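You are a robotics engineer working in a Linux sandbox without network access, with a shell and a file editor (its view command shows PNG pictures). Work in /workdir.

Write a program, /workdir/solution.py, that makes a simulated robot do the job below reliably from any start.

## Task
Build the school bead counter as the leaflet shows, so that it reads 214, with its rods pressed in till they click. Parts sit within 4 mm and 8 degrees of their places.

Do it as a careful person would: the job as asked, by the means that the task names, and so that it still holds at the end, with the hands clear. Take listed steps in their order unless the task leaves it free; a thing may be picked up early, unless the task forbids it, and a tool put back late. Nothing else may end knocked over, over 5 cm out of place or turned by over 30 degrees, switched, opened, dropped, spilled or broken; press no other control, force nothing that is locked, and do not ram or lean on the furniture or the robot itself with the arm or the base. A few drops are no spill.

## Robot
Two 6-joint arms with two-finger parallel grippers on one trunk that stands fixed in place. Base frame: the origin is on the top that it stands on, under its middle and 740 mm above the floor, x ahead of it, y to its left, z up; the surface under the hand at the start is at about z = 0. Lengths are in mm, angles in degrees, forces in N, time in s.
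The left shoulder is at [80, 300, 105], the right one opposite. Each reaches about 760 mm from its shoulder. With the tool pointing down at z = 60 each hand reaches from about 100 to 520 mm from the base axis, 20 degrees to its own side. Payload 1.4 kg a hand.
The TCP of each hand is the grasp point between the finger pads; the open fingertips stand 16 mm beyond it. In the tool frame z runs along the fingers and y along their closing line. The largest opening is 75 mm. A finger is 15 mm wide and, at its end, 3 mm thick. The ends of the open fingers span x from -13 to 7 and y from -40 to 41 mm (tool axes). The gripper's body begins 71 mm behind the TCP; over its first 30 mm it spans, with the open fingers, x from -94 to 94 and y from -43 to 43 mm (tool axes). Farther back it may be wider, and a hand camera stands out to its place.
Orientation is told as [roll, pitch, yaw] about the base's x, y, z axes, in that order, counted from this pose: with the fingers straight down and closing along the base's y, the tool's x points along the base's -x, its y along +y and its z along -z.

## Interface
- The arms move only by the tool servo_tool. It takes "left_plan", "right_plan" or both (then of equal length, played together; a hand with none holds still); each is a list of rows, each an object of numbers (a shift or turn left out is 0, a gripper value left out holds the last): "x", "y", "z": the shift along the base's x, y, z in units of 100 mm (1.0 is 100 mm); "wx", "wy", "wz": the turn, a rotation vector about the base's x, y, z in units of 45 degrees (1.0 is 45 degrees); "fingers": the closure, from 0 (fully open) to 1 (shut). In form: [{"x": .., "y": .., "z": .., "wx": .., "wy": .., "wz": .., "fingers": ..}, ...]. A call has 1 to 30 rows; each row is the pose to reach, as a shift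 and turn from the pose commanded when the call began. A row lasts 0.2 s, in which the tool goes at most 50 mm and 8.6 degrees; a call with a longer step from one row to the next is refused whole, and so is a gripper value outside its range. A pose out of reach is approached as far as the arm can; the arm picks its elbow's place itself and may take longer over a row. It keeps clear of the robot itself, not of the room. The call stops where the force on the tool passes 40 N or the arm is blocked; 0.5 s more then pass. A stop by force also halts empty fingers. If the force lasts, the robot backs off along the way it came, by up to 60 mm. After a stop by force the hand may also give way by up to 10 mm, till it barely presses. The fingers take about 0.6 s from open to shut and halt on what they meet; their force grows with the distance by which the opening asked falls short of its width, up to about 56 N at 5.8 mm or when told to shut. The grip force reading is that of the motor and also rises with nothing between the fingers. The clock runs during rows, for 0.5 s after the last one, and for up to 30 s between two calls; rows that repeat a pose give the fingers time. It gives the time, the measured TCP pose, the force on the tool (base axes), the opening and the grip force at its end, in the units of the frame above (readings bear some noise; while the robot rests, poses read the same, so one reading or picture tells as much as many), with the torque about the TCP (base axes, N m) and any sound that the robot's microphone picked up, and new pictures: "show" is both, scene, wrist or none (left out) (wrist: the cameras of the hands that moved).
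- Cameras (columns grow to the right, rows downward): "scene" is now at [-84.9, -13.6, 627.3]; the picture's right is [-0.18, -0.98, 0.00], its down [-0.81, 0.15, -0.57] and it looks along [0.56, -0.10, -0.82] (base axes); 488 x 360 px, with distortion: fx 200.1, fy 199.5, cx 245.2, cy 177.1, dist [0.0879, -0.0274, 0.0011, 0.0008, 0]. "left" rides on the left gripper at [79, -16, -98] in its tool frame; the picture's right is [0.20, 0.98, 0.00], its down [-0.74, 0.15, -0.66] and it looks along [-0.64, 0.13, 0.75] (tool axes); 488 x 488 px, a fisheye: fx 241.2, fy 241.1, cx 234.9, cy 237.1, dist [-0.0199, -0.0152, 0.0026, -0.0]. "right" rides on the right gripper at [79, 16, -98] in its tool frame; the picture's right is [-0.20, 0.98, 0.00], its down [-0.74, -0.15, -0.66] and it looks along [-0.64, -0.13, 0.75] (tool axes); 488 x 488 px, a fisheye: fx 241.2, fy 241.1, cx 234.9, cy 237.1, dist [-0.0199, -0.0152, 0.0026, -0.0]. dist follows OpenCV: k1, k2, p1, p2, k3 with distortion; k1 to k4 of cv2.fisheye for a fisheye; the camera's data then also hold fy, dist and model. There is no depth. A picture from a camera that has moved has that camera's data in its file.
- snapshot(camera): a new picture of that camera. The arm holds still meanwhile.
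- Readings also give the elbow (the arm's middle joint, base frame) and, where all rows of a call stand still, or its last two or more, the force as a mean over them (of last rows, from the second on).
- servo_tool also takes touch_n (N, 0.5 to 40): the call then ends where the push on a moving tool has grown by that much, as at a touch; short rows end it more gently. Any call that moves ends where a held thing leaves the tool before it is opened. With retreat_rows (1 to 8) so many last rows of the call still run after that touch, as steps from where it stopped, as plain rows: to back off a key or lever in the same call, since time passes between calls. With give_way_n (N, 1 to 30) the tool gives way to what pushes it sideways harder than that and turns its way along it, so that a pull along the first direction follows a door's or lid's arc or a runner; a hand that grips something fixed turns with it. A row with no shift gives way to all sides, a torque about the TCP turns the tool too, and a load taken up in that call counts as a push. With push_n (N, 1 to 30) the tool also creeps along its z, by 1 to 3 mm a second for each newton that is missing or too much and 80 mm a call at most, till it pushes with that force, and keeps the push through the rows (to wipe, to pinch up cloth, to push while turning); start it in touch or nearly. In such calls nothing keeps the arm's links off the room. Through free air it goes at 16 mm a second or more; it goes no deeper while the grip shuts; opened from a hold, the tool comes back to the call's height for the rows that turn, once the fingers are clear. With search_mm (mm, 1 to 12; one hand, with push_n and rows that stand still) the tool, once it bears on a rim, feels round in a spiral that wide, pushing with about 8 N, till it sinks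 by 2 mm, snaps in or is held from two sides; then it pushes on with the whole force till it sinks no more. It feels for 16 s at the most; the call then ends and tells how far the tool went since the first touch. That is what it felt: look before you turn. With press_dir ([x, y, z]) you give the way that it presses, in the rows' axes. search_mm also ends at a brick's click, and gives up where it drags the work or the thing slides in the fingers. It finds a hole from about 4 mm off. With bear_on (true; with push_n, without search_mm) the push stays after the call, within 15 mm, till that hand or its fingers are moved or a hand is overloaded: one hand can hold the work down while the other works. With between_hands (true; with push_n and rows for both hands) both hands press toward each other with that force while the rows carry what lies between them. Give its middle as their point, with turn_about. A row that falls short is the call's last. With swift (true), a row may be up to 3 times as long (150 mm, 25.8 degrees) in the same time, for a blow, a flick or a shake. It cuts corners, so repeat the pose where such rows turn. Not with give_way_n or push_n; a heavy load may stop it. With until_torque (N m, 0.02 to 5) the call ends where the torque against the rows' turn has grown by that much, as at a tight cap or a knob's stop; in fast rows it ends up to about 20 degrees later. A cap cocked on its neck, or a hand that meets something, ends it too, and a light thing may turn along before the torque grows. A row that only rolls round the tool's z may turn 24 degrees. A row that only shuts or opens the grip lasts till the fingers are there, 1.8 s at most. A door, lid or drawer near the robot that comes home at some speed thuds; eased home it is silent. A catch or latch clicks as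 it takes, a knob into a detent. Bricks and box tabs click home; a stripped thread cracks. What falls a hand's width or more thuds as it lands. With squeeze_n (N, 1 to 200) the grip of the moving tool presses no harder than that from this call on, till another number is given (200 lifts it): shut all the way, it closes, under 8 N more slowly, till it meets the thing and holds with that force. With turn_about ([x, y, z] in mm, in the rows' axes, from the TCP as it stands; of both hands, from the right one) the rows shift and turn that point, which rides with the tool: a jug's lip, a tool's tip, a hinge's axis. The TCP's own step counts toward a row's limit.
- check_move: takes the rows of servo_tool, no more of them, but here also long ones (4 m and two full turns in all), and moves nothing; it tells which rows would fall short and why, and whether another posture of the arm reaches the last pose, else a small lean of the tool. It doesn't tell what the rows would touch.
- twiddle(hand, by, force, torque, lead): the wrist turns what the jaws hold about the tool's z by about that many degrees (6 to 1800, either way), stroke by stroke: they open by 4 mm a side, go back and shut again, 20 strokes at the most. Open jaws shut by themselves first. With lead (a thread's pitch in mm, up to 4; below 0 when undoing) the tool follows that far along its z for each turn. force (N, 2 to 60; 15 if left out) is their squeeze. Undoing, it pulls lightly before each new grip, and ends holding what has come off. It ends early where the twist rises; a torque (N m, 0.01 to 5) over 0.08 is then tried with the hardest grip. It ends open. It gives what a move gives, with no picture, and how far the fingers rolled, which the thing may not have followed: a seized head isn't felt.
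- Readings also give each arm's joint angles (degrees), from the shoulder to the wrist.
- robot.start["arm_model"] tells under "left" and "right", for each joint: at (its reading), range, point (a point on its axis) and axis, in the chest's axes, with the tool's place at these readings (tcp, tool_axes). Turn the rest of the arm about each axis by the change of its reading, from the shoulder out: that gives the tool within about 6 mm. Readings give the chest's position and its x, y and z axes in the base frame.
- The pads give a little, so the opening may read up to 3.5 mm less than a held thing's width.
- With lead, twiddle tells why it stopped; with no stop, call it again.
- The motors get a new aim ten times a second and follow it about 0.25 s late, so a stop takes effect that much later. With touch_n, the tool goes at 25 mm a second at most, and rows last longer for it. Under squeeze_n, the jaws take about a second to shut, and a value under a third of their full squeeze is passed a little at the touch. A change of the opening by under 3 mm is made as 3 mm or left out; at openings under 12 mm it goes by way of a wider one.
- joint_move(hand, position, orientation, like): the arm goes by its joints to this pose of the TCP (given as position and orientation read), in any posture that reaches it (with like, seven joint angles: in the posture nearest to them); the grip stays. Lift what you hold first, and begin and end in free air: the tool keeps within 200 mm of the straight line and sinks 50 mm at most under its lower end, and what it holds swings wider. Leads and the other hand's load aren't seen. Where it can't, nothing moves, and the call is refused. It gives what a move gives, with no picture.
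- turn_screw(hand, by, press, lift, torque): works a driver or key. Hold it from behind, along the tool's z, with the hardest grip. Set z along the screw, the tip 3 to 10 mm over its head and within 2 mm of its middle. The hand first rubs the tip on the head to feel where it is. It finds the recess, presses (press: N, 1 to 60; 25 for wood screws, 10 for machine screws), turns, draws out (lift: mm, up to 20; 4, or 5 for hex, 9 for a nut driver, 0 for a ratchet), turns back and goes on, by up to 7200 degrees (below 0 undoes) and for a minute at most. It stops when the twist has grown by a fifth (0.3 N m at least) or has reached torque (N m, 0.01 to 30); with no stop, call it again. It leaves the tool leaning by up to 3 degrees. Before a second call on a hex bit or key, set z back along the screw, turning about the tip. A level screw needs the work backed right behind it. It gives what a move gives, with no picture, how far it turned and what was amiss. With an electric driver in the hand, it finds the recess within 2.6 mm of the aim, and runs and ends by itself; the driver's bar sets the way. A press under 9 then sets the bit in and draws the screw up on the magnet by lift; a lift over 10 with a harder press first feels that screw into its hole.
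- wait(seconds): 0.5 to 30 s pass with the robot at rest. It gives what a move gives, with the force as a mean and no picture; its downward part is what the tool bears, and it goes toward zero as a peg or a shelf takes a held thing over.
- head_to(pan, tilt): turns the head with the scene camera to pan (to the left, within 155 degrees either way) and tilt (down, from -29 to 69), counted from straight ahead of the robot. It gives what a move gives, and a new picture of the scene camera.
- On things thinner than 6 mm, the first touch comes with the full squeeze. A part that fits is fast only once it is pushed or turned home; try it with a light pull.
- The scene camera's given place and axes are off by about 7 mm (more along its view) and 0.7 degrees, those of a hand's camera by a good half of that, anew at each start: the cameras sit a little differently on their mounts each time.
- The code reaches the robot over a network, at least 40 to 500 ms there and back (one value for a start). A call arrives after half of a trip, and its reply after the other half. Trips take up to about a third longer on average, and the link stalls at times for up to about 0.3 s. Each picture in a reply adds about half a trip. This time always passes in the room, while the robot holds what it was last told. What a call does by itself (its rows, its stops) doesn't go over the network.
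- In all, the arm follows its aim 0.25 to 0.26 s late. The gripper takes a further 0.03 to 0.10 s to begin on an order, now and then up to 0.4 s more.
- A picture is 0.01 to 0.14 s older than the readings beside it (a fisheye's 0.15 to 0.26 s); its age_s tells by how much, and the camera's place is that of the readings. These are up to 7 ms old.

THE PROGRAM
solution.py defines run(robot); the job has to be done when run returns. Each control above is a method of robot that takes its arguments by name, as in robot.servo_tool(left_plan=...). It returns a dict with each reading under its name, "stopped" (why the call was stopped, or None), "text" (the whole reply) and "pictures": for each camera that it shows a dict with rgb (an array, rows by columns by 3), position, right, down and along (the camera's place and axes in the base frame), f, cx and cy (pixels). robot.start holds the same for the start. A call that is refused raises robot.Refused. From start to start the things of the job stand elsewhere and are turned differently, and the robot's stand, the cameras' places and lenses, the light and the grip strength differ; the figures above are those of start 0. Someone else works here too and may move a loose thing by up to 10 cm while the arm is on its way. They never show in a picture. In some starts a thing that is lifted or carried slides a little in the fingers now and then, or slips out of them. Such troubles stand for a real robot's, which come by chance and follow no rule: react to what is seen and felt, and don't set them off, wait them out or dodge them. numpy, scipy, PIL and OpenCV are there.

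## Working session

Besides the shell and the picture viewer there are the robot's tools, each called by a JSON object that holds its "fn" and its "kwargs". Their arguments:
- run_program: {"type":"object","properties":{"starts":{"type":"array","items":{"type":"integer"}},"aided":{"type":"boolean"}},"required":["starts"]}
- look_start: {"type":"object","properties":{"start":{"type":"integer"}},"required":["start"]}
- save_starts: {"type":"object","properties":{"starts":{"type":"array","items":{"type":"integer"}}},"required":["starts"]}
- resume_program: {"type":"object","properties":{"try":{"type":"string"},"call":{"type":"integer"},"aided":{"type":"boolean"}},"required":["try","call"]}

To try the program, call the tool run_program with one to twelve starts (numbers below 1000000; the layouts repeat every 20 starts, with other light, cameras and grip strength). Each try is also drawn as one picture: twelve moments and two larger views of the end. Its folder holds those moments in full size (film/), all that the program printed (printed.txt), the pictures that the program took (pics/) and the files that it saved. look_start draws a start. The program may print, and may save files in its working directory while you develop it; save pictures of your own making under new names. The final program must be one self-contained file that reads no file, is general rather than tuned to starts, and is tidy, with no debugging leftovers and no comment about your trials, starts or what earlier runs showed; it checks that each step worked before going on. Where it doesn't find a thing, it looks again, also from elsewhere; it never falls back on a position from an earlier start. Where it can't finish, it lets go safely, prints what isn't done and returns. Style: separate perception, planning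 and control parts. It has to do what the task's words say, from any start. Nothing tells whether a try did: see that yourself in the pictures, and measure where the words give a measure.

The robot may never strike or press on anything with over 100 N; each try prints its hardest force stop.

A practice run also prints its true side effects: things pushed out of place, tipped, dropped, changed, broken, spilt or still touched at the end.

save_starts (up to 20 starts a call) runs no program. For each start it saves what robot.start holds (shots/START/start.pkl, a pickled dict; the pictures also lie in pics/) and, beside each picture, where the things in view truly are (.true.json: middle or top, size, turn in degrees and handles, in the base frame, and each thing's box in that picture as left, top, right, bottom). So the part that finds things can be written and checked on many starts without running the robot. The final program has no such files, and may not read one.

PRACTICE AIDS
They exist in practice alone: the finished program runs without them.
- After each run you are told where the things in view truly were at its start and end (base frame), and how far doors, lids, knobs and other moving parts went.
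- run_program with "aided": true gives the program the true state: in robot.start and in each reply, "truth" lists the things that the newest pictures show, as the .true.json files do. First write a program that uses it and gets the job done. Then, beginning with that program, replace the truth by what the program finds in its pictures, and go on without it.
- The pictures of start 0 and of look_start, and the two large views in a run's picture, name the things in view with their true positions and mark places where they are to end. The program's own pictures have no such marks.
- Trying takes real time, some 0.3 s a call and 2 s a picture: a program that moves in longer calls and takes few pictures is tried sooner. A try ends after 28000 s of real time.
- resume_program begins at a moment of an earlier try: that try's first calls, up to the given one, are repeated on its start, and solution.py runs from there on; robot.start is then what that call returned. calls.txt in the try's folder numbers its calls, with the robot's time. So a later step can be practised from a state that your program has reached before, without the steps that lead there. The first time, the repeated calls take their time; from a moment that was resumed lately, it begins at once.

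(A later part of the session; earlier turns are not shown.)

{"fn": "run_program", "kwargs": {"starts": [200,201,202,203,204,205,206,207,208,209,210,211], "aided": false}}

```text
start 200: the program ran to its end; ended at 446 s after 323 calls; force stops 0; side effects: none; picture: runs/030_start200/film.png
truly, at the start (base frame, mm): bead counter base middle [239.0, -201.0, 15.0], turned -23.0 degrees; red bead middle [119.0, 154.0, 7.0], turned -70.0 degrees; red bead middle [185.0, 2.0, 11.0], turned -90.0 degrees; yellow bead middle [200.0, 182.0, 7.0], turned 8.0 degrees; green bead middle [257.0, 179.0, 7.0], turned -72.0 degrees; green bead middle [176.0, 101.0, 11.0], turned 90.0 degrees; green bead middle [241.0, 26.0, 11.0], turned -90.0 degrees; green bead middle [241.0, -22.0, 11.0], turned -90.0 degrees; blue top rail middle [188.0, -428.0, 13.0], turned -88.0 degrees; wooden counter rod middle [258.0, -370.0, 81.0], turned -88.0 degrees; wooden counter rod middle [260.0, -425.0, 81.0], turned -88.0 degrees; wooden counter rod middle [262.0, -480.0, 81.0], turned -88.0 degrees; blue shorts middle [282.0, -709.0, 32.0], its own corners (two of the hem, then the upper outer ends) [[246.0, -748.0, 1.0], [362.0, -722.0, 1.0], [316.0, -674.0, 4.0], [284.0, -651.0, 1.0]], the middle of its top edge [311.0, -605.0, 20.0], 23% lying open; teal t-shirt middle [277.0, 320.0, 36.0], its own corners (two of the hem, then the upper outer ends) [[277.0, 239.0, 2.0], [266.0, 313.0, 1.0], [371.0, 368.0, 1.0], [194.0, 265.0, 1.0]], the middle of its top edge [291.0, 403.0, 5.0], 19% lying open; white rod tray middle [220.0, -427.0, 15.0], turned -88.0 degrees; sealed plug carton middle [578.0, 425.0, 45.0], turned -84.0 degrees
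truly, at the end (base frame, mm): bead counter base middle [239.0, -201.0, 15.0], turned -23.0 degrees; red bead middle [183.0, -179.0, 50.0], turned 179.0 degrees; red bead middle [184.0, -178.0, 37.0], turned -83.0 degrees; yellow bead middle [239.0, -202.0, 37.0], turned -74.0 degrees; green bead middle [294.0, -225.0, 76.0], turned -140.0 degrees; green bead middle [293.0, -225.0, 63.0], turned 112.0 degrees; green bead middle [294.0, -225.0, 50.0], turned -98.0 degrees; green bead middle [294.0, -225.0, 37.0], turned -113.0 degrees; blue top rail middle [238.0, -202.0, 159.0], turned -23.0 degrees; wooden counter rod middle [183.0, -178.0, 85.0], turned -23.0 degrees; white rod tray middle [221.0, -427.0, 15.0], turned -88.0 degrees; teal t-shirt middle [277.0, 320.0, 36.0], its own corners (two of the hem, then the upper outer ends) [[277.0, 239.0, 2.0], [266.0, 313.0, 1.0], [371.0, 368.0, 1.0], [194.0, 265.0, 1.0]], the middle of its top edge [291.0, 403.0, 5.0], 19% lying open; blue shorts middle [282.0, -709.0, 32.0], its own corners (two of the hem, then the upper outer ends) [[246.0, -748.0, 1.0], [362.0, -722.0, 1.0], [316.0, -674.0, 4.0], [284.0, -651.0, 1.0]], the middle of its top edge [311.0, -605.0, 20.0], 23% lying open; sealed plug carton middle [578.0, 425.0, 45.0], turned -84.0 degrees
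The bead counter is built and reads 214.

start 201: the program ran to its end; ended at 639 s after 327 calls; force stops 0; side effects: none; picture: runs/030_start201/film.png
truly, at the start (base frame, mm): bead counter base middle [291.0, -162.0, 15.0], turned -124.0 degrees; red bead middle [307.0, 227.0, 7.0], turned -118.0 degrees; red bead middle [311.0, 72.0, 11.0], turned 0.0 degrees; yellow bead middle [263.0, 72.0, 11.0], turned 0.0 degrees; green bead middle [183.0, 232.0, 7.0], turned -27.0 degrees; green bead middle [239.0, 128.0, 11.0], turned 0.0 degrees; green bead middle [287.0, 128.0, 11.0], turned 0.0 degrees; green bead middle [335.0, 128.0, 11.0], turned 0.0 degrees; blue top rail middle [241.0, -390.0, 13.0], turned -90.0 degrees; wooden counter rod middle [313.0, -335.0, 81.0], turned -90.0 degrees; wooden counter rod middle [313.0, -390.0, 81.0], turned -90.0 degrees; wooden counter rod middle [313.0, -445.0, 81.0], turned -90.0 degrees; teal t-shirt middle [327.0, 369.0, 37.0], its own corners (two of the hem, then the upper outer ends) [[327.0, 289.0, 2.0], [316.0, 363.0, 1.0], [421.0, 418.0, 1.0], [244.0, 315.0, 1.0]], the middle of its top edge [341.0, 453.0, 5.0], 19% lying open; white rod tray middle [273.0, -390.0, 15.0], turned -90.0 degrees; white bead tray middle [263.0, 100.0, 7.0], turned 0.0 degrees; bead counter leaflet middle [562.0, -51.0, 133.0], turned -80.0 degrees
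truly, at the end (base frame, mm): bead counter base middle [291.0, -162.0, 15.0], turned -124.0 degrees; red bead middle [324.0, -112.0, 50.0], turned -152.0 degrees; red bead middle [324.0, -113.0, 37.0], turned -4.0 degrees; yellow bead middle [291.0, -162.0, 37.0], turned -34.0 degrees; green bead middle [257.0, -212.0, 76.0], turned -73.0 degrees; green bead middle [258.0, -212.0, 37.0], turned -19.0 degrees; green bead middle [258.0, -212.0, 50.0], turned -19.0 degrees; green bead middle [258.0, -212.0, 63.0], turned -19.0 degrees; blue top rail middle [289.0, -164.0, 159.0], turned 57.0 degrees; wooden counter rod middle [324.0, -113.0, 85.0], turned -34.0 degrees; wooden counter rod middle [290.0, -163.0, 85.0], turned -49.0 degrees; wooden counter rod middle [257.0, -213.0, 85.0], turned -33.0 degrees; teal t-shirt middle [327.0, 369.0, 37.0], its own corners (two of the hem, then the upper outer ends) [[327.0, 289.0, 2.0], [316.0, 363.0, 1.0], [421.0, 418.0, 1.0], [244.0, 315.0, 1.0]], the middle of its top edge [341.0, 453.0, 5.0], 19% lying open; white rod tray middle [273.0, -390.0, 15.0], turned -90.0 degrees; blue shorts middle [332.0, -659.0, 32.0], its own corners (two of the hem, then the upper outer ends) [[296.0, -698.0, 1.0], [412.0, -672.0, 1.0], [366.0, -624.0, 4.0], [334.0, -601.0, 1.0]], the middle of its top edge [361.0, -555.0, 20.0], 23% lying open; sealed plug carton middle [628.0, 475.0, 45.0], turned -84.0 degrees
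The bead counter is built and reads 214.

start 202: the program ran to its end; ended at 566 s after 391 calls; force stops 0; side effects: none; picture: runs/030_start202/film.png
truly, at the start (base frame, mm): bead counter base middle [191.0, -39.0, 15.0], turned 133.0 degrees; red bead middle [228.0, 276.0, 11.0], turned 29.0 degrees; red bead middle [235.0, 152.0, 11.0], turned -90.0 degrees; yellow bead middle [235.0, 200.0, 11.0], turned -90.0 degrees; green bead middle [169.0, 202.0, 7.0], turned -153.0 degrees; green bead middle [290.0, 244.0, 11.0], turned 81.0 degrees; green bead middle [291.0, 176.0, 11.0], turned -90.0 degrees; green bead middle [291.0, 128.0, 11.0], turned -90.0 degrees; blue top rail middle [241.0, -290.0, 13.0], turned -90.0 degrees; wooden counter rod middle [313.0, -235.0, 81.0], turned -90.0 degrees; wooden counter rod middle [313.0, -290.0, 81.0], turned -89.0 degrees; wooden counter rod middle [313.0, -345.0, 81.0], turned -90.0 degrees; white rod tray middle [273.0, -290.0, 15.0], turned -90.0 degrees; white bead tray middle [263.0, 200.0, 7.0], turned -90.0 degrees; teal t-shirt middle [327.0, 469.0, 37.0], its own corners (two of the hem, then the upper outer ends) [[327.0, 389.0, 2.0], [316.0, 463.0, 1.0], [421.0, 518.0, 1.0], [244.0, 415.0, 1.0]], the middle of its top edge [341.0, 553.0, 5.0], 19% lying open; blue shorts middle [332.0, -559.0, 32.0], its own corners (two of the hem, then the upper outer ends) [[296.0, -598.0, 1.0], [412.0, -572.0, 1.0], [366.0, -524.0, 4.0], [334.0, -501.0, 1.0]], the middle of its top edge [361.0, -455.0, 20.0], 23% lying open
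truly, at the end (base frame, mm): bead counter base middle [191.0, -39.0, 15.0], turned 133.0 degrees; red bead middle [231.0, -84.0, 50.0], turned -64.0 degrees; red bead middle [232.0, -84.0, 37.0], turned -78.0 degrees; yellow bead middle [191.0, -39.0, 37.0], turned -77.0 degrees; green bead middle [149.0, 5.0, 50.0], turned 130.0 degrees; green bead middle [150.0, 4.0, 76.0], turned 7.0 degrees; green bead middle [149.0, 5.0, 63.0], turned -50.0 degrees; green bead middle [150.0, 4.0, 37.0], turned -92.0 degrees; blue top rail middle [190.0, -39.0, 159.0], turned -48.0 degrees; wooden counter rod middle [150.0, 5.0, 85.0], turned -32.0 degrees; wooden counter rod middle [190.0, -39.0, 85.0], turned -15.0 degrees; wooden counter rod middle [231.0, -83.0, 85.0], turned -17.0 degrees; teal t-shirt middle [327.0, 469.0, 37.0], its own corners (two of the hem, then the upper outer ends) [[327.0, 389.0, 2.0], [316.0, 463.0, 1.0], [421.0, 518.0, 1.0], [244.0, 415.0, 1.0]], the middle of its top edge [341.0, 553.0, 5.0], 19% lying open; blue shorts middle [332.0, -559.0, 32.0], its own corners (two of the hem, then the upper outer ends) [[296.0, -598.0, 1.0], [412.0, -572.0, 1.0], [366.0, -524.0, 4.0], [334.0, -501.0, 1.0]], the middle of its top edge [361.0, -455.0, 20.0], 23% lying open; white rod tray middle [273.0, -290.0, 15.0], turned -90.0 degrees; white bead tray middle [263.0, 200.0, 7.0], turned -90.0 degrees
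threading a green bead: the green bead lies otherwise than planned
The bead counter is built and reads 214.

start 203: the program ran to its end; ended at 686 s after 479 calls; force stops 0; side effects: none; picture: runs/030_start203/film.png
truly, at the start (base frame, mm): bead counter base middle [234.0, -47.0, 15.0], turned 178.0 degrees; red bead middle [117.0, 221.0, 7.0], turned 39.0 degrees; red bead middle [185.0, 152.0, 11.0], turned -90.0 degrees; yellow bead middle [185.0, 200.0, 11.0], turned -90.0 degrees; green bead middle [194.0, 332.0, 7.0], turned 145.0 degrees; green bead middle [183.0, 261.0, 11.0], turned -167.0 degrees; green bead middle [241.0, 176.0, 11.0], turned -90.0 degrees; green bead middle [241.0, 128.0, 11.0], turned -90.0 degrees; blue top rail middle [194.0, -263.0, 13.0], turned 73.0 degrees; wooden counter rod middle [261.0, -224.0, 81.0], turned -86.0 degrees; wooden counter rod middle [265.0, -278.0, 81.0], turned -86.0 degrees; wooden counter rod middle [268.0, -333.0, 81.0], turned -86.0 degrees; white rod tray middle [225.0, -281.0, 15.0], turned -86.0 degrees; teal t-shirt middle [277.0, 469.0, 37.0], its own corners (two of the hem, then the upper outer ends) [[277.0, 389.0, 2.0], [266.0, 463.0, 1.0], [371.0, 518.0, 1.0], [194.0, 415.0, 1.0]], the middle of its top edge [291.0, 553.0, 5.0], 19% lying open; bead counter leaflet middle [519.0, 90.0, 133.0], turned -83.0 degrees; white bead tray middle [213.0, 200.0, 7.0], turned -90.0 degrees
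truly, at the end (base frame, mm): bead counter base middle [234.0, -47.0, 15.0], turned 178.0 degrees; red bead middle [294.0, -48.0, 50.0], turned -9.0 degrees; red bead middle [294.0, -49.0, 37.0], turned -93.0 degrees; yellow bead middle [234.0, -47.0, 37.0], turned -78.0 degrees; green bead middle [175.0, -45.0, 76.0], turned -108.0 degrees; green bead middle [174.0, -45.0, 63.0], turned 177.0 degrees; green bead middle [174.0, -45.0, 50.0], turned -62.0 degrees; green bead middle [174.0, -45.0, 37.0], turned -78.0 degrees; blue top rail middle [235.0, -47.0, 159.0], turned -1.0 degrees; wooden counter rod middle [174.0, -45.0, 85.0], turned -47.0 degrees; wooden counter rod middle [234.0, -47.0, 85.0], turned -32.0 degrees; wooden counter rod middle [294.0, -49.0, 85.0], turned -33.0 degrees; teal t-shirt middle [277.0, 469.0, 37.0], its own corners (two of the hem, then the upper outer ends) [[277.0, 389.0, 2.0], [266.0, 463.0, 1.0], [371.0, 518.0, 1.0], [194.0, 415.0, 1.0]], the middle of its top edge [291.0, 553.0, 5.0], 19% lying open; blue shorts middle [282.0, -559.0, 32.0], its own corners (two of the hem, then the upper outer ends) [[246.0, -598.0, 1.0], [362.0, -572.0, 1.0], [316.0, -524.0, 4.0], [284.0, -501.0, 1.0]], the middle of its top edge [311.0, -455.0, 20.0], 23% lying open; white rod tray middle [225.0, -281.0, 15.0], turned -86.0 degrees; white bead tray middle [213.0, 200.0, 7.0], turned -90.0 degrees
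The bead counter is built and reads 214.

start 204: the program ran to its end; ended at 501 s after 317 calls; force stops 0; side effects: none; picture: runs/030_start204/film.png
truly, at the start (base frame, mm): bead counter base middle [279.0, -137.0, 15.0], turned -175.0 degrees; red bead middle [167.0, 138.0, 7.0], turned 0.0 degrees; red bead middle [235.0, 52.0, 11.0], turned -90.0 degrees; yellow bead middle [262.0, 232.0, 7.0], turned 158.0 degrees; green bead middle [251.0, 154.0, 11.0], turned 115.0 degrees; green bead middle [180.0, 212.0, 7.0], turned 2.0 degrees; green bead middle [291.0, 76.0, 11.0], turned -90.0 degrees; green bead middle [291.0, 28.0, 11.0], turned -90.0 degrees; blue top rail middle [241.0, -390.0, 13.0], turned -90.0 degrees; wooden counter rod middle [313.0, -335.0, 81.0], turned -90.0 degrees; wooden counter rod middle [313.0, -390.0, 81.0], turned -90.0 degrees; wooden counter rod middle [313.0, -445.0, 81.0], turned -90.0 degrees; teal t-shirt middle [327.0, 369.0, 37.0], its own corners (two of the hem, then the upper outer ends) [[327.0, 289.0, 2.0], [316.0, 363.0, 1.0], [421.0, 418.0, 1.0], [244.0, 315.0, 1.0]], the middle of its top edge [341.0, 453.0, 5.0], 19% lying open; white rod tray middle [273.0, -390.0, 15.0], turned -90.0 degrees; white bead tray middle [263.0, 100.0, 7.0], turned -90.0 degrees; bead counter leaflet middle [577.0, -98.0, 133.0], turned -83.0 degrees
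truly, at the end (base frame, mm): bead counter base middle [279.0, -137.0, 15.0], turned -175.0 degrees; red bead middle [338.0, -133.0, 50.0], turned 19.0 degrees; red bead middle [340.0, -133.0, 37.0], turned -86.0 degrees; yellow bead middle [279.0, -137.0, 37.0], turned 103.0 degrees; green bead middle [220.0, -142.0, 63.0], turned 104.0 degrees; green bead middle [220.0, -142.0, 76.0], turned -84.0 degrees; green bead middle [219.0, -143.0, 50.0], turned -71.0 degrees; green bead middle [220.0, -143.0, 37.0], turned -85.0 degrees; blue top rail middle [278.0, -137.0, 159.0], turned 3.0 degrees; wooden counter rod middle [339.0, -133.0, 85.0], turned -41.0 degrees; wooden counter rod middle [279.0, -138.0, 85.0], turned -41.0 degrees; wooden counter rod middle [219.0, -142.0, 85.0], turned -10.0 degrees; teal t-shirt middle [327.0, 369.0, 37.0], its own corners (two of the hem, then the upper outer ends) [[327.0, 289.0, 2.0], [316.0, 363.0, 1.0], [421.0, 418.0, 1.0], [244.0, 315.0, 1.0]], the middle of its top edge [341.0, 453.0, 5.0], 19% lying open; white rod tray middle [274.0, -390.0, 15.0], turned -90.0 degrees; blue shorts middle [332.0, -659.0, 32.0], its own corners (two of the hem, then the upper outer ends) [[296.0, -698.0, 1.0], [412.0, -672.0, 1.0], [366.0, -624.0, 4.0], [334.0, -601.0, 1.0]], the middle of its top edge [361.0, -555.0, 20.0], 23% lying open; sealed plug carton middle [628.0, 475.0, 45.0], turned -84.0 degrees
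The bead counter is built and reads 214.

start 205: the program ran to its end; ended at 434 s after 322 calls; force stops 0; side effects: none; picture: runs/030_start205/film.png
truly, at the start (base frame, mm): bead counter base middle [287.0, -128.0, 15.0], turned 34.0 degrees; red bead middle [235.0, 148.0, 11.0], turned -90.0 degrees; red bead middle [235.0, 52.0, 11.0], turned -90.0 degrees; yellow bead middle [235.0, 100.0, 11.0], turned -90.0 degrees; green bead middle [308.0, 230.0, 7.0], turned 97.0 degrees; green bead middle [291.0, 124.0, 11.0], turned -90.0 degrees; green bead middle [291.0, 76.0, 11.0], turned -90.0 degrees; green bead middle [291.0, 28.0, 11.0], turned -90.0 degrees; blue top rail middle [247.0, -400.0, 13.0], turned 66.0 degrees; wooden counter rod middle [317.0, -342.0, 81.0], turned -101.0 degrees; wooden counter rod middle [306.0, -396.0, 81.0], turned -101.0 degrees; wooden counter rod middle [296.0, -450.0, 81.0], turned -101.0 degrees; teal t-shirt middle [327.0, 369.0, 37.0], its own corners (two of the hem, then the upper outer ends) [[327.0, 289.0, 2.0], [316.0, 363.0, 1.0], [421.0, 418.0, 1.0], [244.0, 315.0, 1.0]], the middle of its top edge [341.0, 453.0, 5.0], 19% lying open; white rod tray middle [267.0, -388.0, 15.0], turned -101.0 degrees; bead counter leaflet middle [559.0, -155.0, 133.0], turned -99.0 degrees; white bead tray middle [263.0, 100.0, 7.0], turned -90.0 degrees
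truly, at the end (base frame, mm): bead counter base middle [287.0, -128.0, 15.0], turned 34.0 degrees; red bead middle [238.0, -160.0, 50.0], turned -101.0 degrees; red bead middle [237.0, -161.0, 37.0], turned -103.0 degrees; yellow bead middle [287.0, -128.0, 37.0], turned -88.0 degrees; green bead middle [337.0, -94.0, 76.0], turned 25.0 degrees; green bead middle [338.0, -95.0, 63.0], turned -87.0 degrees; green bead middle [338.0, -95.0, 50.0], turned -102.0 degrees; green bead middle [337.0, -94.0, 37.0], turned -101.0 degrees; blue top rail middle [287.0, -128.0, 159.0], turned -147.0 degrees; wooden counter rod middle [337.0, -95.0, 85.0], turned -57.0 degrees; wooden counter rod middle [287.0, -128.0, 85.0], turned -42.0 degrees; wooden counter rod middle [237.0, -161.0, 85.0], turned -26.0 degrees; teal t-shirt middle [327.0, 369.0, 37.0], its own corners (two of the hem, then the upper outer ends) [[327.0, 289.0, 2.0], [316.0, 363.0, 1.0], [421.0, 418.0, 1.0], [244.0, 315.0, 1.0]], the middle of its top edge [341.0, 453.0, 5.0], 19% lying open; white rod tray middle [267.0, -388.0, 15.0], turned -101.0 degrees; blue shorts middle [332.0, -659.0, 32.0], its own corners (two of the hem, then the upper outer ends) [[296.0, -698.0, 1.0], [412.0, -672.0, 1.0], [366.0, -624.0, 4.0], [334.0, -601.0, 1.0]], the middle of its top edge [361.0, -555.0, 20.0], 23% lying open; sealed plug carton middle [628.0, 475.0, 45.0], turned -84.0 degrees
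The bead counter is built and reads 214.

start 206: the program ran to its end; ended at 561 s after 336 calls; force stops 0; side effects: none; picture: runs/030_start206/film.png
truly, at the start (base frame, mm): bead counter base middle [231.0, -130.0, 15.0], turned 103.0 degrees; red bead middle [185.0, 148.0, 11.0], turned -90.0 degrees; red bead middle [185.0, 52.0, 11.0], turned -90.0 degrees; yellow bead middle [129.0, 237.0, 7.0], turned -131.0 degrees; green bead middle [241.0, 172.0, 11.0], turned -90.0 degrees; green bead middle [241.0, 124.0, 11.0], turned -90.0 degrees; green bead middle [241.0, 76.0, 11.0], turned -90.0 degrees; green bead middle [241.0, 28.0, 11.0], turned -90.0 degrees; blue top rail middle [188.0, -369.0, 13.0], turned -102.0 degrees; wooden counter rod middle [270.0, -330.0, 81.0], turned -102.0 degrees; wooden counter rod middle [258.0, -384.0, 81.0], turned -102.0 degrees; wooden counter rod middle [246.0, -437.0, 81.0], turned -102.0 degrees; teal t-shirt middle [277.0, 369.0, 37.0], its own corners (two of the hem, then the upper outer ends) [[277.0, 289.0, 2.0], [266.0, 363.0, 1.0], [371.0, 418.0, 1.0], [194.0, 315.0, 1.0]], the middle of its top edge [291.0, 453.0, 5.0], 19% lying open; bead counter leaflet middle [547.0, -173.0, 133.0], turned -93.0 degrees; white rod tray middle [219.0, -375.0, 15.0], turned -102.0 degrees; sealed plug carton middle [578.0, 475.0, 45.0], turned -84.0 degrees
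truly, at the end (base frame, mm): bead counter base middle [231.0, -130.0, 15.0], turned 103.0 degrees; red bead middle [243.0, -189.0, 50.0], turned -93.0 degrees; red bead middle [243.0, -188.0, 37.0], turned 148.0 degrees; yellow bead middle [231.0, -130.0, 37.0], turned -165.0 degrees; green bead middle [218.0, -72.0, 76.0], turned -78.0 degrees; green bead middle [218.0, -72.0, 63.0], turned -78.0 degrees; green bead middle [218.0, -72.0, 50.0], turned -78.0 degrees; green bead middle [218.0, -71.0, 37.0], turned -76.0 degrees; blue top rail middle [231.0, -131.0, 159.0], turned 102.0 degrees; wooden counter rod middle [218.0, -72.0, 85.0], turned -33.0 degrees; wooden counter rod middle [231.0, -130.0, 85.0], turned -32.0 degrees; wooden counter rod middle [244.0, -189.0, 85.0], turned -32.0 degrees; teal t-shirt middle [277.0, 369.0, 37.0], its own corners (two of the hem, then the upper outer ends) [[277.0, 289.0, 2.0], [266.0, 363.0, 1.0], [371.0, 418.0, 1.0], [194.0, 315.0, 1.0]], the middle of its top edge [291.0, 453.0, 5.0], 19% lying open; white rod tray middle [219.0, -375.0, 15.0], turned -102.0 degrees; blue shorts middle [282.0, -659.0, 32.0], its own corners (two of the hem, then the upper outer ends) [[246.0, -698.0, 1.0], [362.0, -672.0, 1.0], [316.0, -624.0, 4.0], [284.0, -601.0, 1.0]], the middle of its top edge [311.0, -555.0, 20.0], 23% lying open; sealed plug carton middle [578.0, 475.0, 45.0], turned -84.0 degrees
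The bead counter is built and reads 214.

start 207: the program ran to its end; ended at 558 s after 395 calls; force stops 0; side effects: none; picture: runs/030_start207/film.png
truly, at the start (base frame, mm): bead counter base middle [267.0, -155.0, 15.0], turned 138.0 degrees; red bead middle [178.0, 106.0, 7.0], turned 12.0 degrees; red bead middle [235.0, 52.0, 11.0], turned -90.0 degrees; yellow bead middle [235.0, 100.0, 11.0], turned -90.0 degrees; green bead middle [222.0, 228.0, 7.0], turned 172.0 degrees; green bead middle [281.0, 226.0, 7.0], turned 125.0 degrees; green bead middle [291.0, 76.0, 11.0], turned -90.0 degrees; green bead middle [291.0, 28.0, 11.0], turned -90.0 degrees; blue top rail middle [268.0, -383.0, 13.0], turned 89.0 degrees; wooden counter rod middle [309.0, -338.0, 81.0], turned -93.0 degrees; wooden counter rod middle [306.0, -393.0, 81.0], turned -93.0 degrees; wooden counter rod middle [303.0, -448.0, 81.0], turned -93.0 degrees; teal t-shirt middle [327.0, 369.0, 37.0], its own corners (two of the hem, then the upper outer ends) [[327.0, 289.0, 2.0], [316.0, 363.0, 1.0], [421.0, 418.0, 1.0], [244.0, 315.0, 1.0]], the middle of its top edge [341.0, 453.0, 5.0], 19% lying open; bead counter leaflet middle [562.0, -210.0, 133.0], turned -75.0 degrees; white rod tray middle [266.0, -391.0, 15.0], turned -93.0 degrees; white bead tray middle [263.0, 100.0, 7.0], turned -90.0 degrees
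truly, at the end (base frame, mm): bead counter base middle [267.0, -155.0, 15.0], turned 138.0 degrees; red bead middle [312.0, -195.0, 50.0], turned -150.0 degrees; red bead middle [312.0, -195.0, 37.0], turned -117.0 degrees; yellow bead middle [267.0, -155.0, 37.0], turned -88.0 degrees; green bead middle [223.0, -114.0, 63.0], turned 129.0 degrees; green bead middle [223.0, -115.0, 76.0], turned 82.0 degrees; green bead middle [224.0, -114.0, 50.0], turned -72.0 degrees; green bead middle [224.0, -114.0, 37.0], turned -87.0 degrees; blue top rail middle [266.0, -154.0, 159.0], turned -43.0 degrees; wooden counter rod middle [223.0, -114.0, 85.0], turned -43.0 degrees; wooden counter rod middle [267.0, -155.0, 85.0], turned -43.0 degrees; wooden counter rod middle [311.0, -195.0, 85.0], turned -43.0 degrees; teal t-shirt middle [327.0, 369.0, 37.0], its own corners (two of the hem, then the upper outer ends) [[327.0, 289.0, 2.0], [316.0, 363.0, 1.0], [421.0, 418.0, 1.0], [244.0, 315.0, 1.0]], the middle of its top edge [341.0, 453.0, 5.0], 19% lying open; white rod tray middle [266.0, -391.0, 15.0], turned -93.0 degrees; blue shorts middle [332.0, -659.0, 32.0], its own corners (two of the hem, then the upper outer ends) [[296.0, -698.0, 1.0], [412.0, -672.0, 1.0], [366.0, -624.0, 4.0], [334.0, -601.0, 1.0]], the middle of its top edge [361.0, -555.0, 20.0], 23% lying open; sealed plug carton middle [628.0, 475.0, 45.0], turned -84.0 degrees
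The bead counter is built and reads 214.

start 208: the program ran to its end; ended at 475 s after 352 calls; force stops 0; side effects: none; picture: runs/030_start208/film.png
truly, at the start (base frame, mm): bead counter base middle [212.0, -121.0, 15.0], turned 172.0 degrees; red bead middle [177.0, 184.0, 7.0], turned 75.0 degrees; red bead middle [235.0, 52.0, 11.0], turned -90.0 degrees; yellow bead middle [235.0, 100.0, 11.0], turned -90.0 degrees; green bead middle [170.0, 120.0, 7.0], turned -26.0 degrees; green bead middle [308.0, 161.0, 11.0], turned 83.0 degrees; green bead middle [291.0, 76.0, 11.0], turned -90.0 degrees; green bead middle [291.0, 28.0, 11.0], turned -90.0 degrees; blue top rail middle [241.0, -390.0, 13.0], turned -90.0 degrees; wooden counter rod middle [313.0, -335.0, 81.0], turned -90.0 degrees; wooden counter rod middle [313.0, -390.0, 81.0], turned -90.0 degrees; wooden counter rod middle [313.0, -445.0, 81.0], turned -90.0 degrees; teal t-shirt middle [327.0, 369.0, 37.0], its own corners (two of the hem, then the upper outer ends) [[327.0, 289.0, 2.0], [316.0, 363.0, 1.0], [421.0, 418.0, 1.0], [244.0, 315.0, 1.0]], the middle of its top edge [341.0, 453.0, 5.0], 19% lying open; white rod tray middle [273.0, -390.0, 15.0], turned -90.0 degrees; bead counter leaflet middle [571.0, -203.0, 133.0], turned -91.0 degrees; white bead tray middle [263.0, 100.0, 7.0], turned -90.0 degrees
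truly, at the end (base frame, mm): bead counter base middle [212.0, -121.0, 15.0], turned 172.0 degrees; red bead middle [271.0, -129.0, 50.0], turned 112.0 degrees; red bead middle [271.0, -129.0, 37.0], turned -98.0 degrees; yellow bead middle [212.0, -120.0, 37.0], turned -68.0 degrees; green bead middle [152.0, -113.0, 63.0], turned 25.0 degrees; green bead middle [152.0, -113.0, 76.0], turned -5.0 degrees; green bead middle [152.0, -112.0, 50.0], turned -53.0 degrees; green bead middle [152.0, -113.0, 37.0], turned -68.0 degrees; blue top rail middle [212.0, -122.0, 159.0], turned -8.0 degrees; wooden counter rod middle [152.0, -112.0, 85.0], turned -23.0 degrees; wooden counter rod middle [212.0, -121.0, 85.0], turned -22.0 degrees; wooden counter rod middle [271.0, -129.0, 85.0], turned -23.0 degrees; teal t-shirt middle [327.0, 369.0, 37.0], its own corners (two of the hem, then the upper outer ends) [[327.0, 289.0, 2.0], [316.0, 363.0, 1.0], [421.0, 418.0, 1.0], [244.0, 315.0, 1.0]], the middle of its top edge [341.0, 453.0, 5.0], 19% lying open; white rod tray middle [273.0, -390.0, 15.0], turned -90.0 degrees; blue shorts middle [332.0, -659.0, 32.0], its own corners (two of the hem, then the upper outer ends) [[296.0, -698.0, 1.0], [412.0, -672.0, 1.0], [366.0, -624.0, 4.0], [334.0, -601.0, 1.0]], the middle of its top edge [361.0, -555.0, 20.0], 23% lying open; sealed plug carton middle [628.0, 475.0, 45.0], turned -84.0 degrees
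The bead counter is built and reads 214.

start 209: the program ran to its end; ended at 556 s after 387 calls; force stops 0; side effects: none; picture: runs/030_start209/film.png
truly, at the start (base frame, mm): bead counter base middle [242.0, -103.0, 15.0], turned -36.0 degrees; red bead middle [120.0, 227.0, 7.0], turned 55.0 degrees; red bead middle [185.0, 102.0, 11.0], turned -90.0 degrees; yellow bead middle [185.0, 150.0, 11.0], turned -90.0 degrees; green bead middle [241.0, 222.0, 11.0], turned -90.0 degrees; green bead middle [248.0, 277.0, 7.0], turned 137.0 degrees; green bead middle [241.0, 126.0, 11.0], turned -90.0 degrees; green bead middle [241.0, 78.0, 11.0], turned -90.0 degrees; blue top rail middle [207.0, -334.0, 13.0], turned -77.0 degrees; wooden counter rod middle [263.0, -285.0, 81.0], turned -90.0 degrees; wooden counter rod middle [263.0, -340.0, 81.0], turned -90.0 degrees; wooden counter rod middle [263.0, -395.0, 81.0], turned -90.0 degrees; teal t-shirt middle [277.0, 419.0, 37.0], its own corners (two of the hem, then the upper outer ends) [[277.0, 339.0, 2.0], [266.0, 413.0, 1.0], [371.0, 468.0, 1.0], [194.0, 365.0, 1.0]], the middle of its top edge [291.0, 503.0, 5.0], 19% lying open; white rod tray middle [223.0, -340.0, 15.0], turned -90.0 degrees; bead counter leaflet middle [540.0, -88.0, 133.0], turned -88.0 degrees; white bead tray middle [213.0, 150.0, 7.0], turned -90.0 degrees
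truly, at the end (base frame, mm): bead counter base middle [242.0, -103.0, 15.0], turned -36.0 degrees; red bead middle [193.0, -68.0, 50.0], turned 107.0 degrees; red bead middle [193.0, -67.0, 37.0], turned -111.0 degrees; yellow bead middle [242.0, -103.0, 37.0], turned -81.0 degrees; green bead middle [290.0, -138.0, 63.0], turned -96.0 degrees; green bead middle [290.0, -138.0, 76.0], turned 85.0 degrees; green bead middle [290.0, -137.0, 50.0], turned -81.0 degrees; green bead middle [290.0, -138.0, 37.0], turned -96.0 degrees; blue top rail middle [240.0, -102.0, 159.0], turned 144.0 degrees; wooden counter rod middle [193.0, -67.0, 85.0], turned -36.0 degrees; wooden counter rod middle [242.0, -102.0, 85.0], turned -21.0 degrees; wooden counter rod middle [290.0, -138.0, 85.0], turned -21.0 degrees; teal t-shirt middle [277.0, 419.0, 37.0], its own corners (two of the hem, then the upper outer ends) [[277.0, 339.0, 2.0], [266.0, 413.0, 1.0], [371.0, 468.0, 1.0], [194.0, 365.0, 1.0]], the middle of its top edge [291.0, 503.0, 5.0], 19% lying open; blue shorts middle [282.0, -609.0, 32.0], its own corners (two of the hem, then the upper outer ends) [[246.0, -648.0, 1.0], [362.0, -622.0, 1.0], [316.0, -574.0, 4.0], [284.0, -551.0, 1.0]], the middle of its top edge [311.0, -505.0, 20.0], 23% lying open; white rod tray middle [223.0, -340.0, 15.0], turned -90.0 degrees; sealed plug carton middle [578.0, 525.0, 45.0], turned -84.0 degrees
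The bead counter is built and reads 214.

start 210: the program ran to its end; ended at 526 s after 325 calls; force stops 0; side effects: none; picture: runs/030_start210/film.png
truly, at the start (base frame, mm): bead counter base middle [246.0, -182.0, 15.0], turned -4.0 degrees; red bead middle [131.0, 47.0, 7.0], turned 27.0 degrees; red bead middle [185.0, 2.0, 11.0], turned -90.0 degrees; yellow bead middle [250.0, 180.0, 7.0], turned 30.0 degrees; green bead middle [185.0, 185.0, 7.0], turned 10.0 degrees; green bead middle [241.0, 74.0, 11.0], turned -90.0 degrees; green bead middle [241.0, 26.0, 11.0], turned -90.0 degrees; green bead middle [241.0, -22.0, 11.0], turned -90.0 degrees; blue top rail middle [187.0, -422.0, 13.0], turned -91.0 degrees; wooden counter rod middle [261.0, -369.0, 81.0], turned -91.0 degrees; wooden counter rod middle [259.0, -424.0, 81.0], turned -91.0 degrees; wooden counter rod middle [258.0, -479.0, 81.0], turned -91.0 degrees; teal t-shirt middle [277.0, 320.0, 36.0], its own corners (two of the hem, then the upper outer ends) [[277.0, 239.0, 2.0], [266.0, 313.0, 1.0], [371.0, 368.0, 1.0], [194.0, 265.0, 1.0]], the middle of its top edge [291.0, 403.0, 5.0], 19% lying open; bead counter leaflet middle [518.0, -196.0, 133.0], turned -76.0 degrees; sealed plug carton middle [578.0, 425.0, 45.0], turned -84.0 degrees; white rod tray middle [219.0, -423.0, 15.0], turned -91.0 degrees
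truly, at the end (base frame, mm): bead counter base middle [246.0, -182.0, 15.0], turned -4.0 degrees; red bead middle [186.0, -178.0, 50.0], turned -105.0 degrees; red bead middle [185.0, -178.0, 37.0], turned -95.0 degrees; yellow bead middle [245.0, -182.0, 37.0], turned -40.0 degrees; green bead middle [305.0, -186.0, 76.0], turned -41.0 degrees; green bead middle [305.0, -186.0, 63.0], turned -102.0 degrees; green bead middle [306.0, -187.0, 50.0], turned -109.0 degrees; green bead middle [306.0, -187.0, 37.0], turned -109.0 degrees; blue top rail middle [244.0, -183.0, 159.0], turned -4.0 degrees; wooden counter rod middle [185.0, -178.0, 85.0], turned -34.0 degrees; wooden counter rod middle [245.0, -182.0, 85.0], turned -34.0 degrees; wooden counter rod middle [305.0, -186.0, 85.0], turned -19.0 degrees; white rod tray middle [220.0, -423.0, 15.0], turned -91.0 degrees; teal t-shirt middle [277.0, 320.0, 36.0], its own corners (two of the hem, then the upper outer ends) [[277.0, 239.0, 2.0], [266.0, 313.0, 1.0], [371.0, 368.0, 1.0], [194.0, 265.0, 1.0]], the middle of its top edge [291.0, 403.0, 5.0], 19% lying open; blue shorts middle [282.0, -709.0, 32.0], its own corners (two of the hem, then the upper outer ends) [[246.0, -748.0, 1.0], [362.0, -722.0, 1.0], [316.0, -674.0, 4.0], [284.0, -651.0, 1.0]], the middle of its top edge [311.0, -605.0, 20.0], 23% lying open; sealed plug carton middle [578.0, 425.0, 45.0], turned -84.0 degrees
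The bead counter is built and reads 214.

start 211: the program ran to its end; ended at 447 s after 309 calls; force stops 0; side effects: none; picture: runs/030_start211/film.png
truly, at the start (base frame, mm): bead counter base middle [247.0, -127.0, 15.0], turned 83.0 degrees; red bead middle [175.0, 140.0, 7.0], turned -85.0 degrees; red bead middle [235.0, 52.0, 11.0], turned -90.0 degrees; yellow bead middle [277.0, 229.0, 7.0], turned 111.0 degrees; green bead middle [291.0, 172.0, 11.0], turned -90.0 degrees; green bead middle [221.0, 231.0, 7.0], turned 107.0 degrees; green bead middle [291.0, 76.0, 11.0], turned -90.0 degrees; green bead middle [291.0, 28.0, 11.0], turned -90.0 degrees; blue top rail middle [268.0, -388.0, 13.0], turned -101.0 degrees; wooden counter rod middle [316.0, -334.0, 81.0], turned -95.0 degrees; wooden counter rod middle [311.0, -388.0, 81.0], turned -95.0 degrees; teal t-shirt middle [327.0, 369.0, 37.0], its own corners (two of the hem, then the upper outer ends) [[327.0, 289.0, 2.0], [316.0, 363.0, 1.0], [421.0, 418.0, 1.0], [244.0, 315.0, 1.0]], the middle of its top edge [341.0, 453.0, 5.0], 19% lying open; white rod tray middle [272.0, -385.0, 15.0], turned -95.0 degrees; bead counter leaflet middle [558.0, -140.0, 133.0], turned -91.0 degrees; white bead tray middle [263.0, 100.0, 7.0], turned -90.0 degrees; sealed plug carton middle [628.0, 475.0, 45.0], turned -84.0 degrees
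truly, at the end (base frame, mm): bead counter base middle [247.0, -127.0, 15.0], turned 83.0 degrees; red bead middle [239.0, -187.0, 50.0], turned -46.0 degrees; red bead middle [240.0, -186.0, 37.0], turned -97.0 degrees; yellow bead middle [247.0, -126.0, 37.0], turned 59.0 degrees; green bead middle [254.0, -67.0, 63.0], turned -81.0 degrees; green bead middle [254.0, -68.0, 76.0], turned 87.0 degrees; green bead middle [254.0, -68.0, 50.0], turned -67.0 degrees; green bead middle [254.0, -68.0, 37.0], turned -82.0 degrees; blue top rail middle [247.0, -125.0, 159.0], turned 83.0 degrees; wooden counter rod middle [254.0, -67.0, 85.0], turned -37.0 degrees; wooden counter rod middle [247.0, -127.0, 85.0], turned -36.0 degrees; wooden counter rod middle [240.0, -186.0, 85.0], turned -21.0 degrees; teal t-shirt middle [327.0, 369.0, 37.0], its own corners (two of the hem, then the upper outer ends) [[327.0, 289.0, 2.0], [316.0, 363.0, 1.0], [421.0, 418.0, 1.0], [244.0, 315.0, 1.0]], the middle of its top edge [341.0, 453.0, 5.0], 19% lying open; white rod tray middle [272.0, -384.0, 15.0], turned -95.0 degrees; blue shorts middle [332.0, -659.0, 32.0], its own corners (two of the hem, then the upper outer ends) [[296.0, -698.0, 1.0], [412.0, -672.0, 1.0], [366.0, -624.0, 4.0], [334.0, -601.0, 1.0]], the middle of its top edge [361.0, -555.0, 20.0], 23% lying open; sealed plug carton middle [628.0, 475.0, 45.0], turned -84.0 degrees
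The bead counter is built and reads 214.
```

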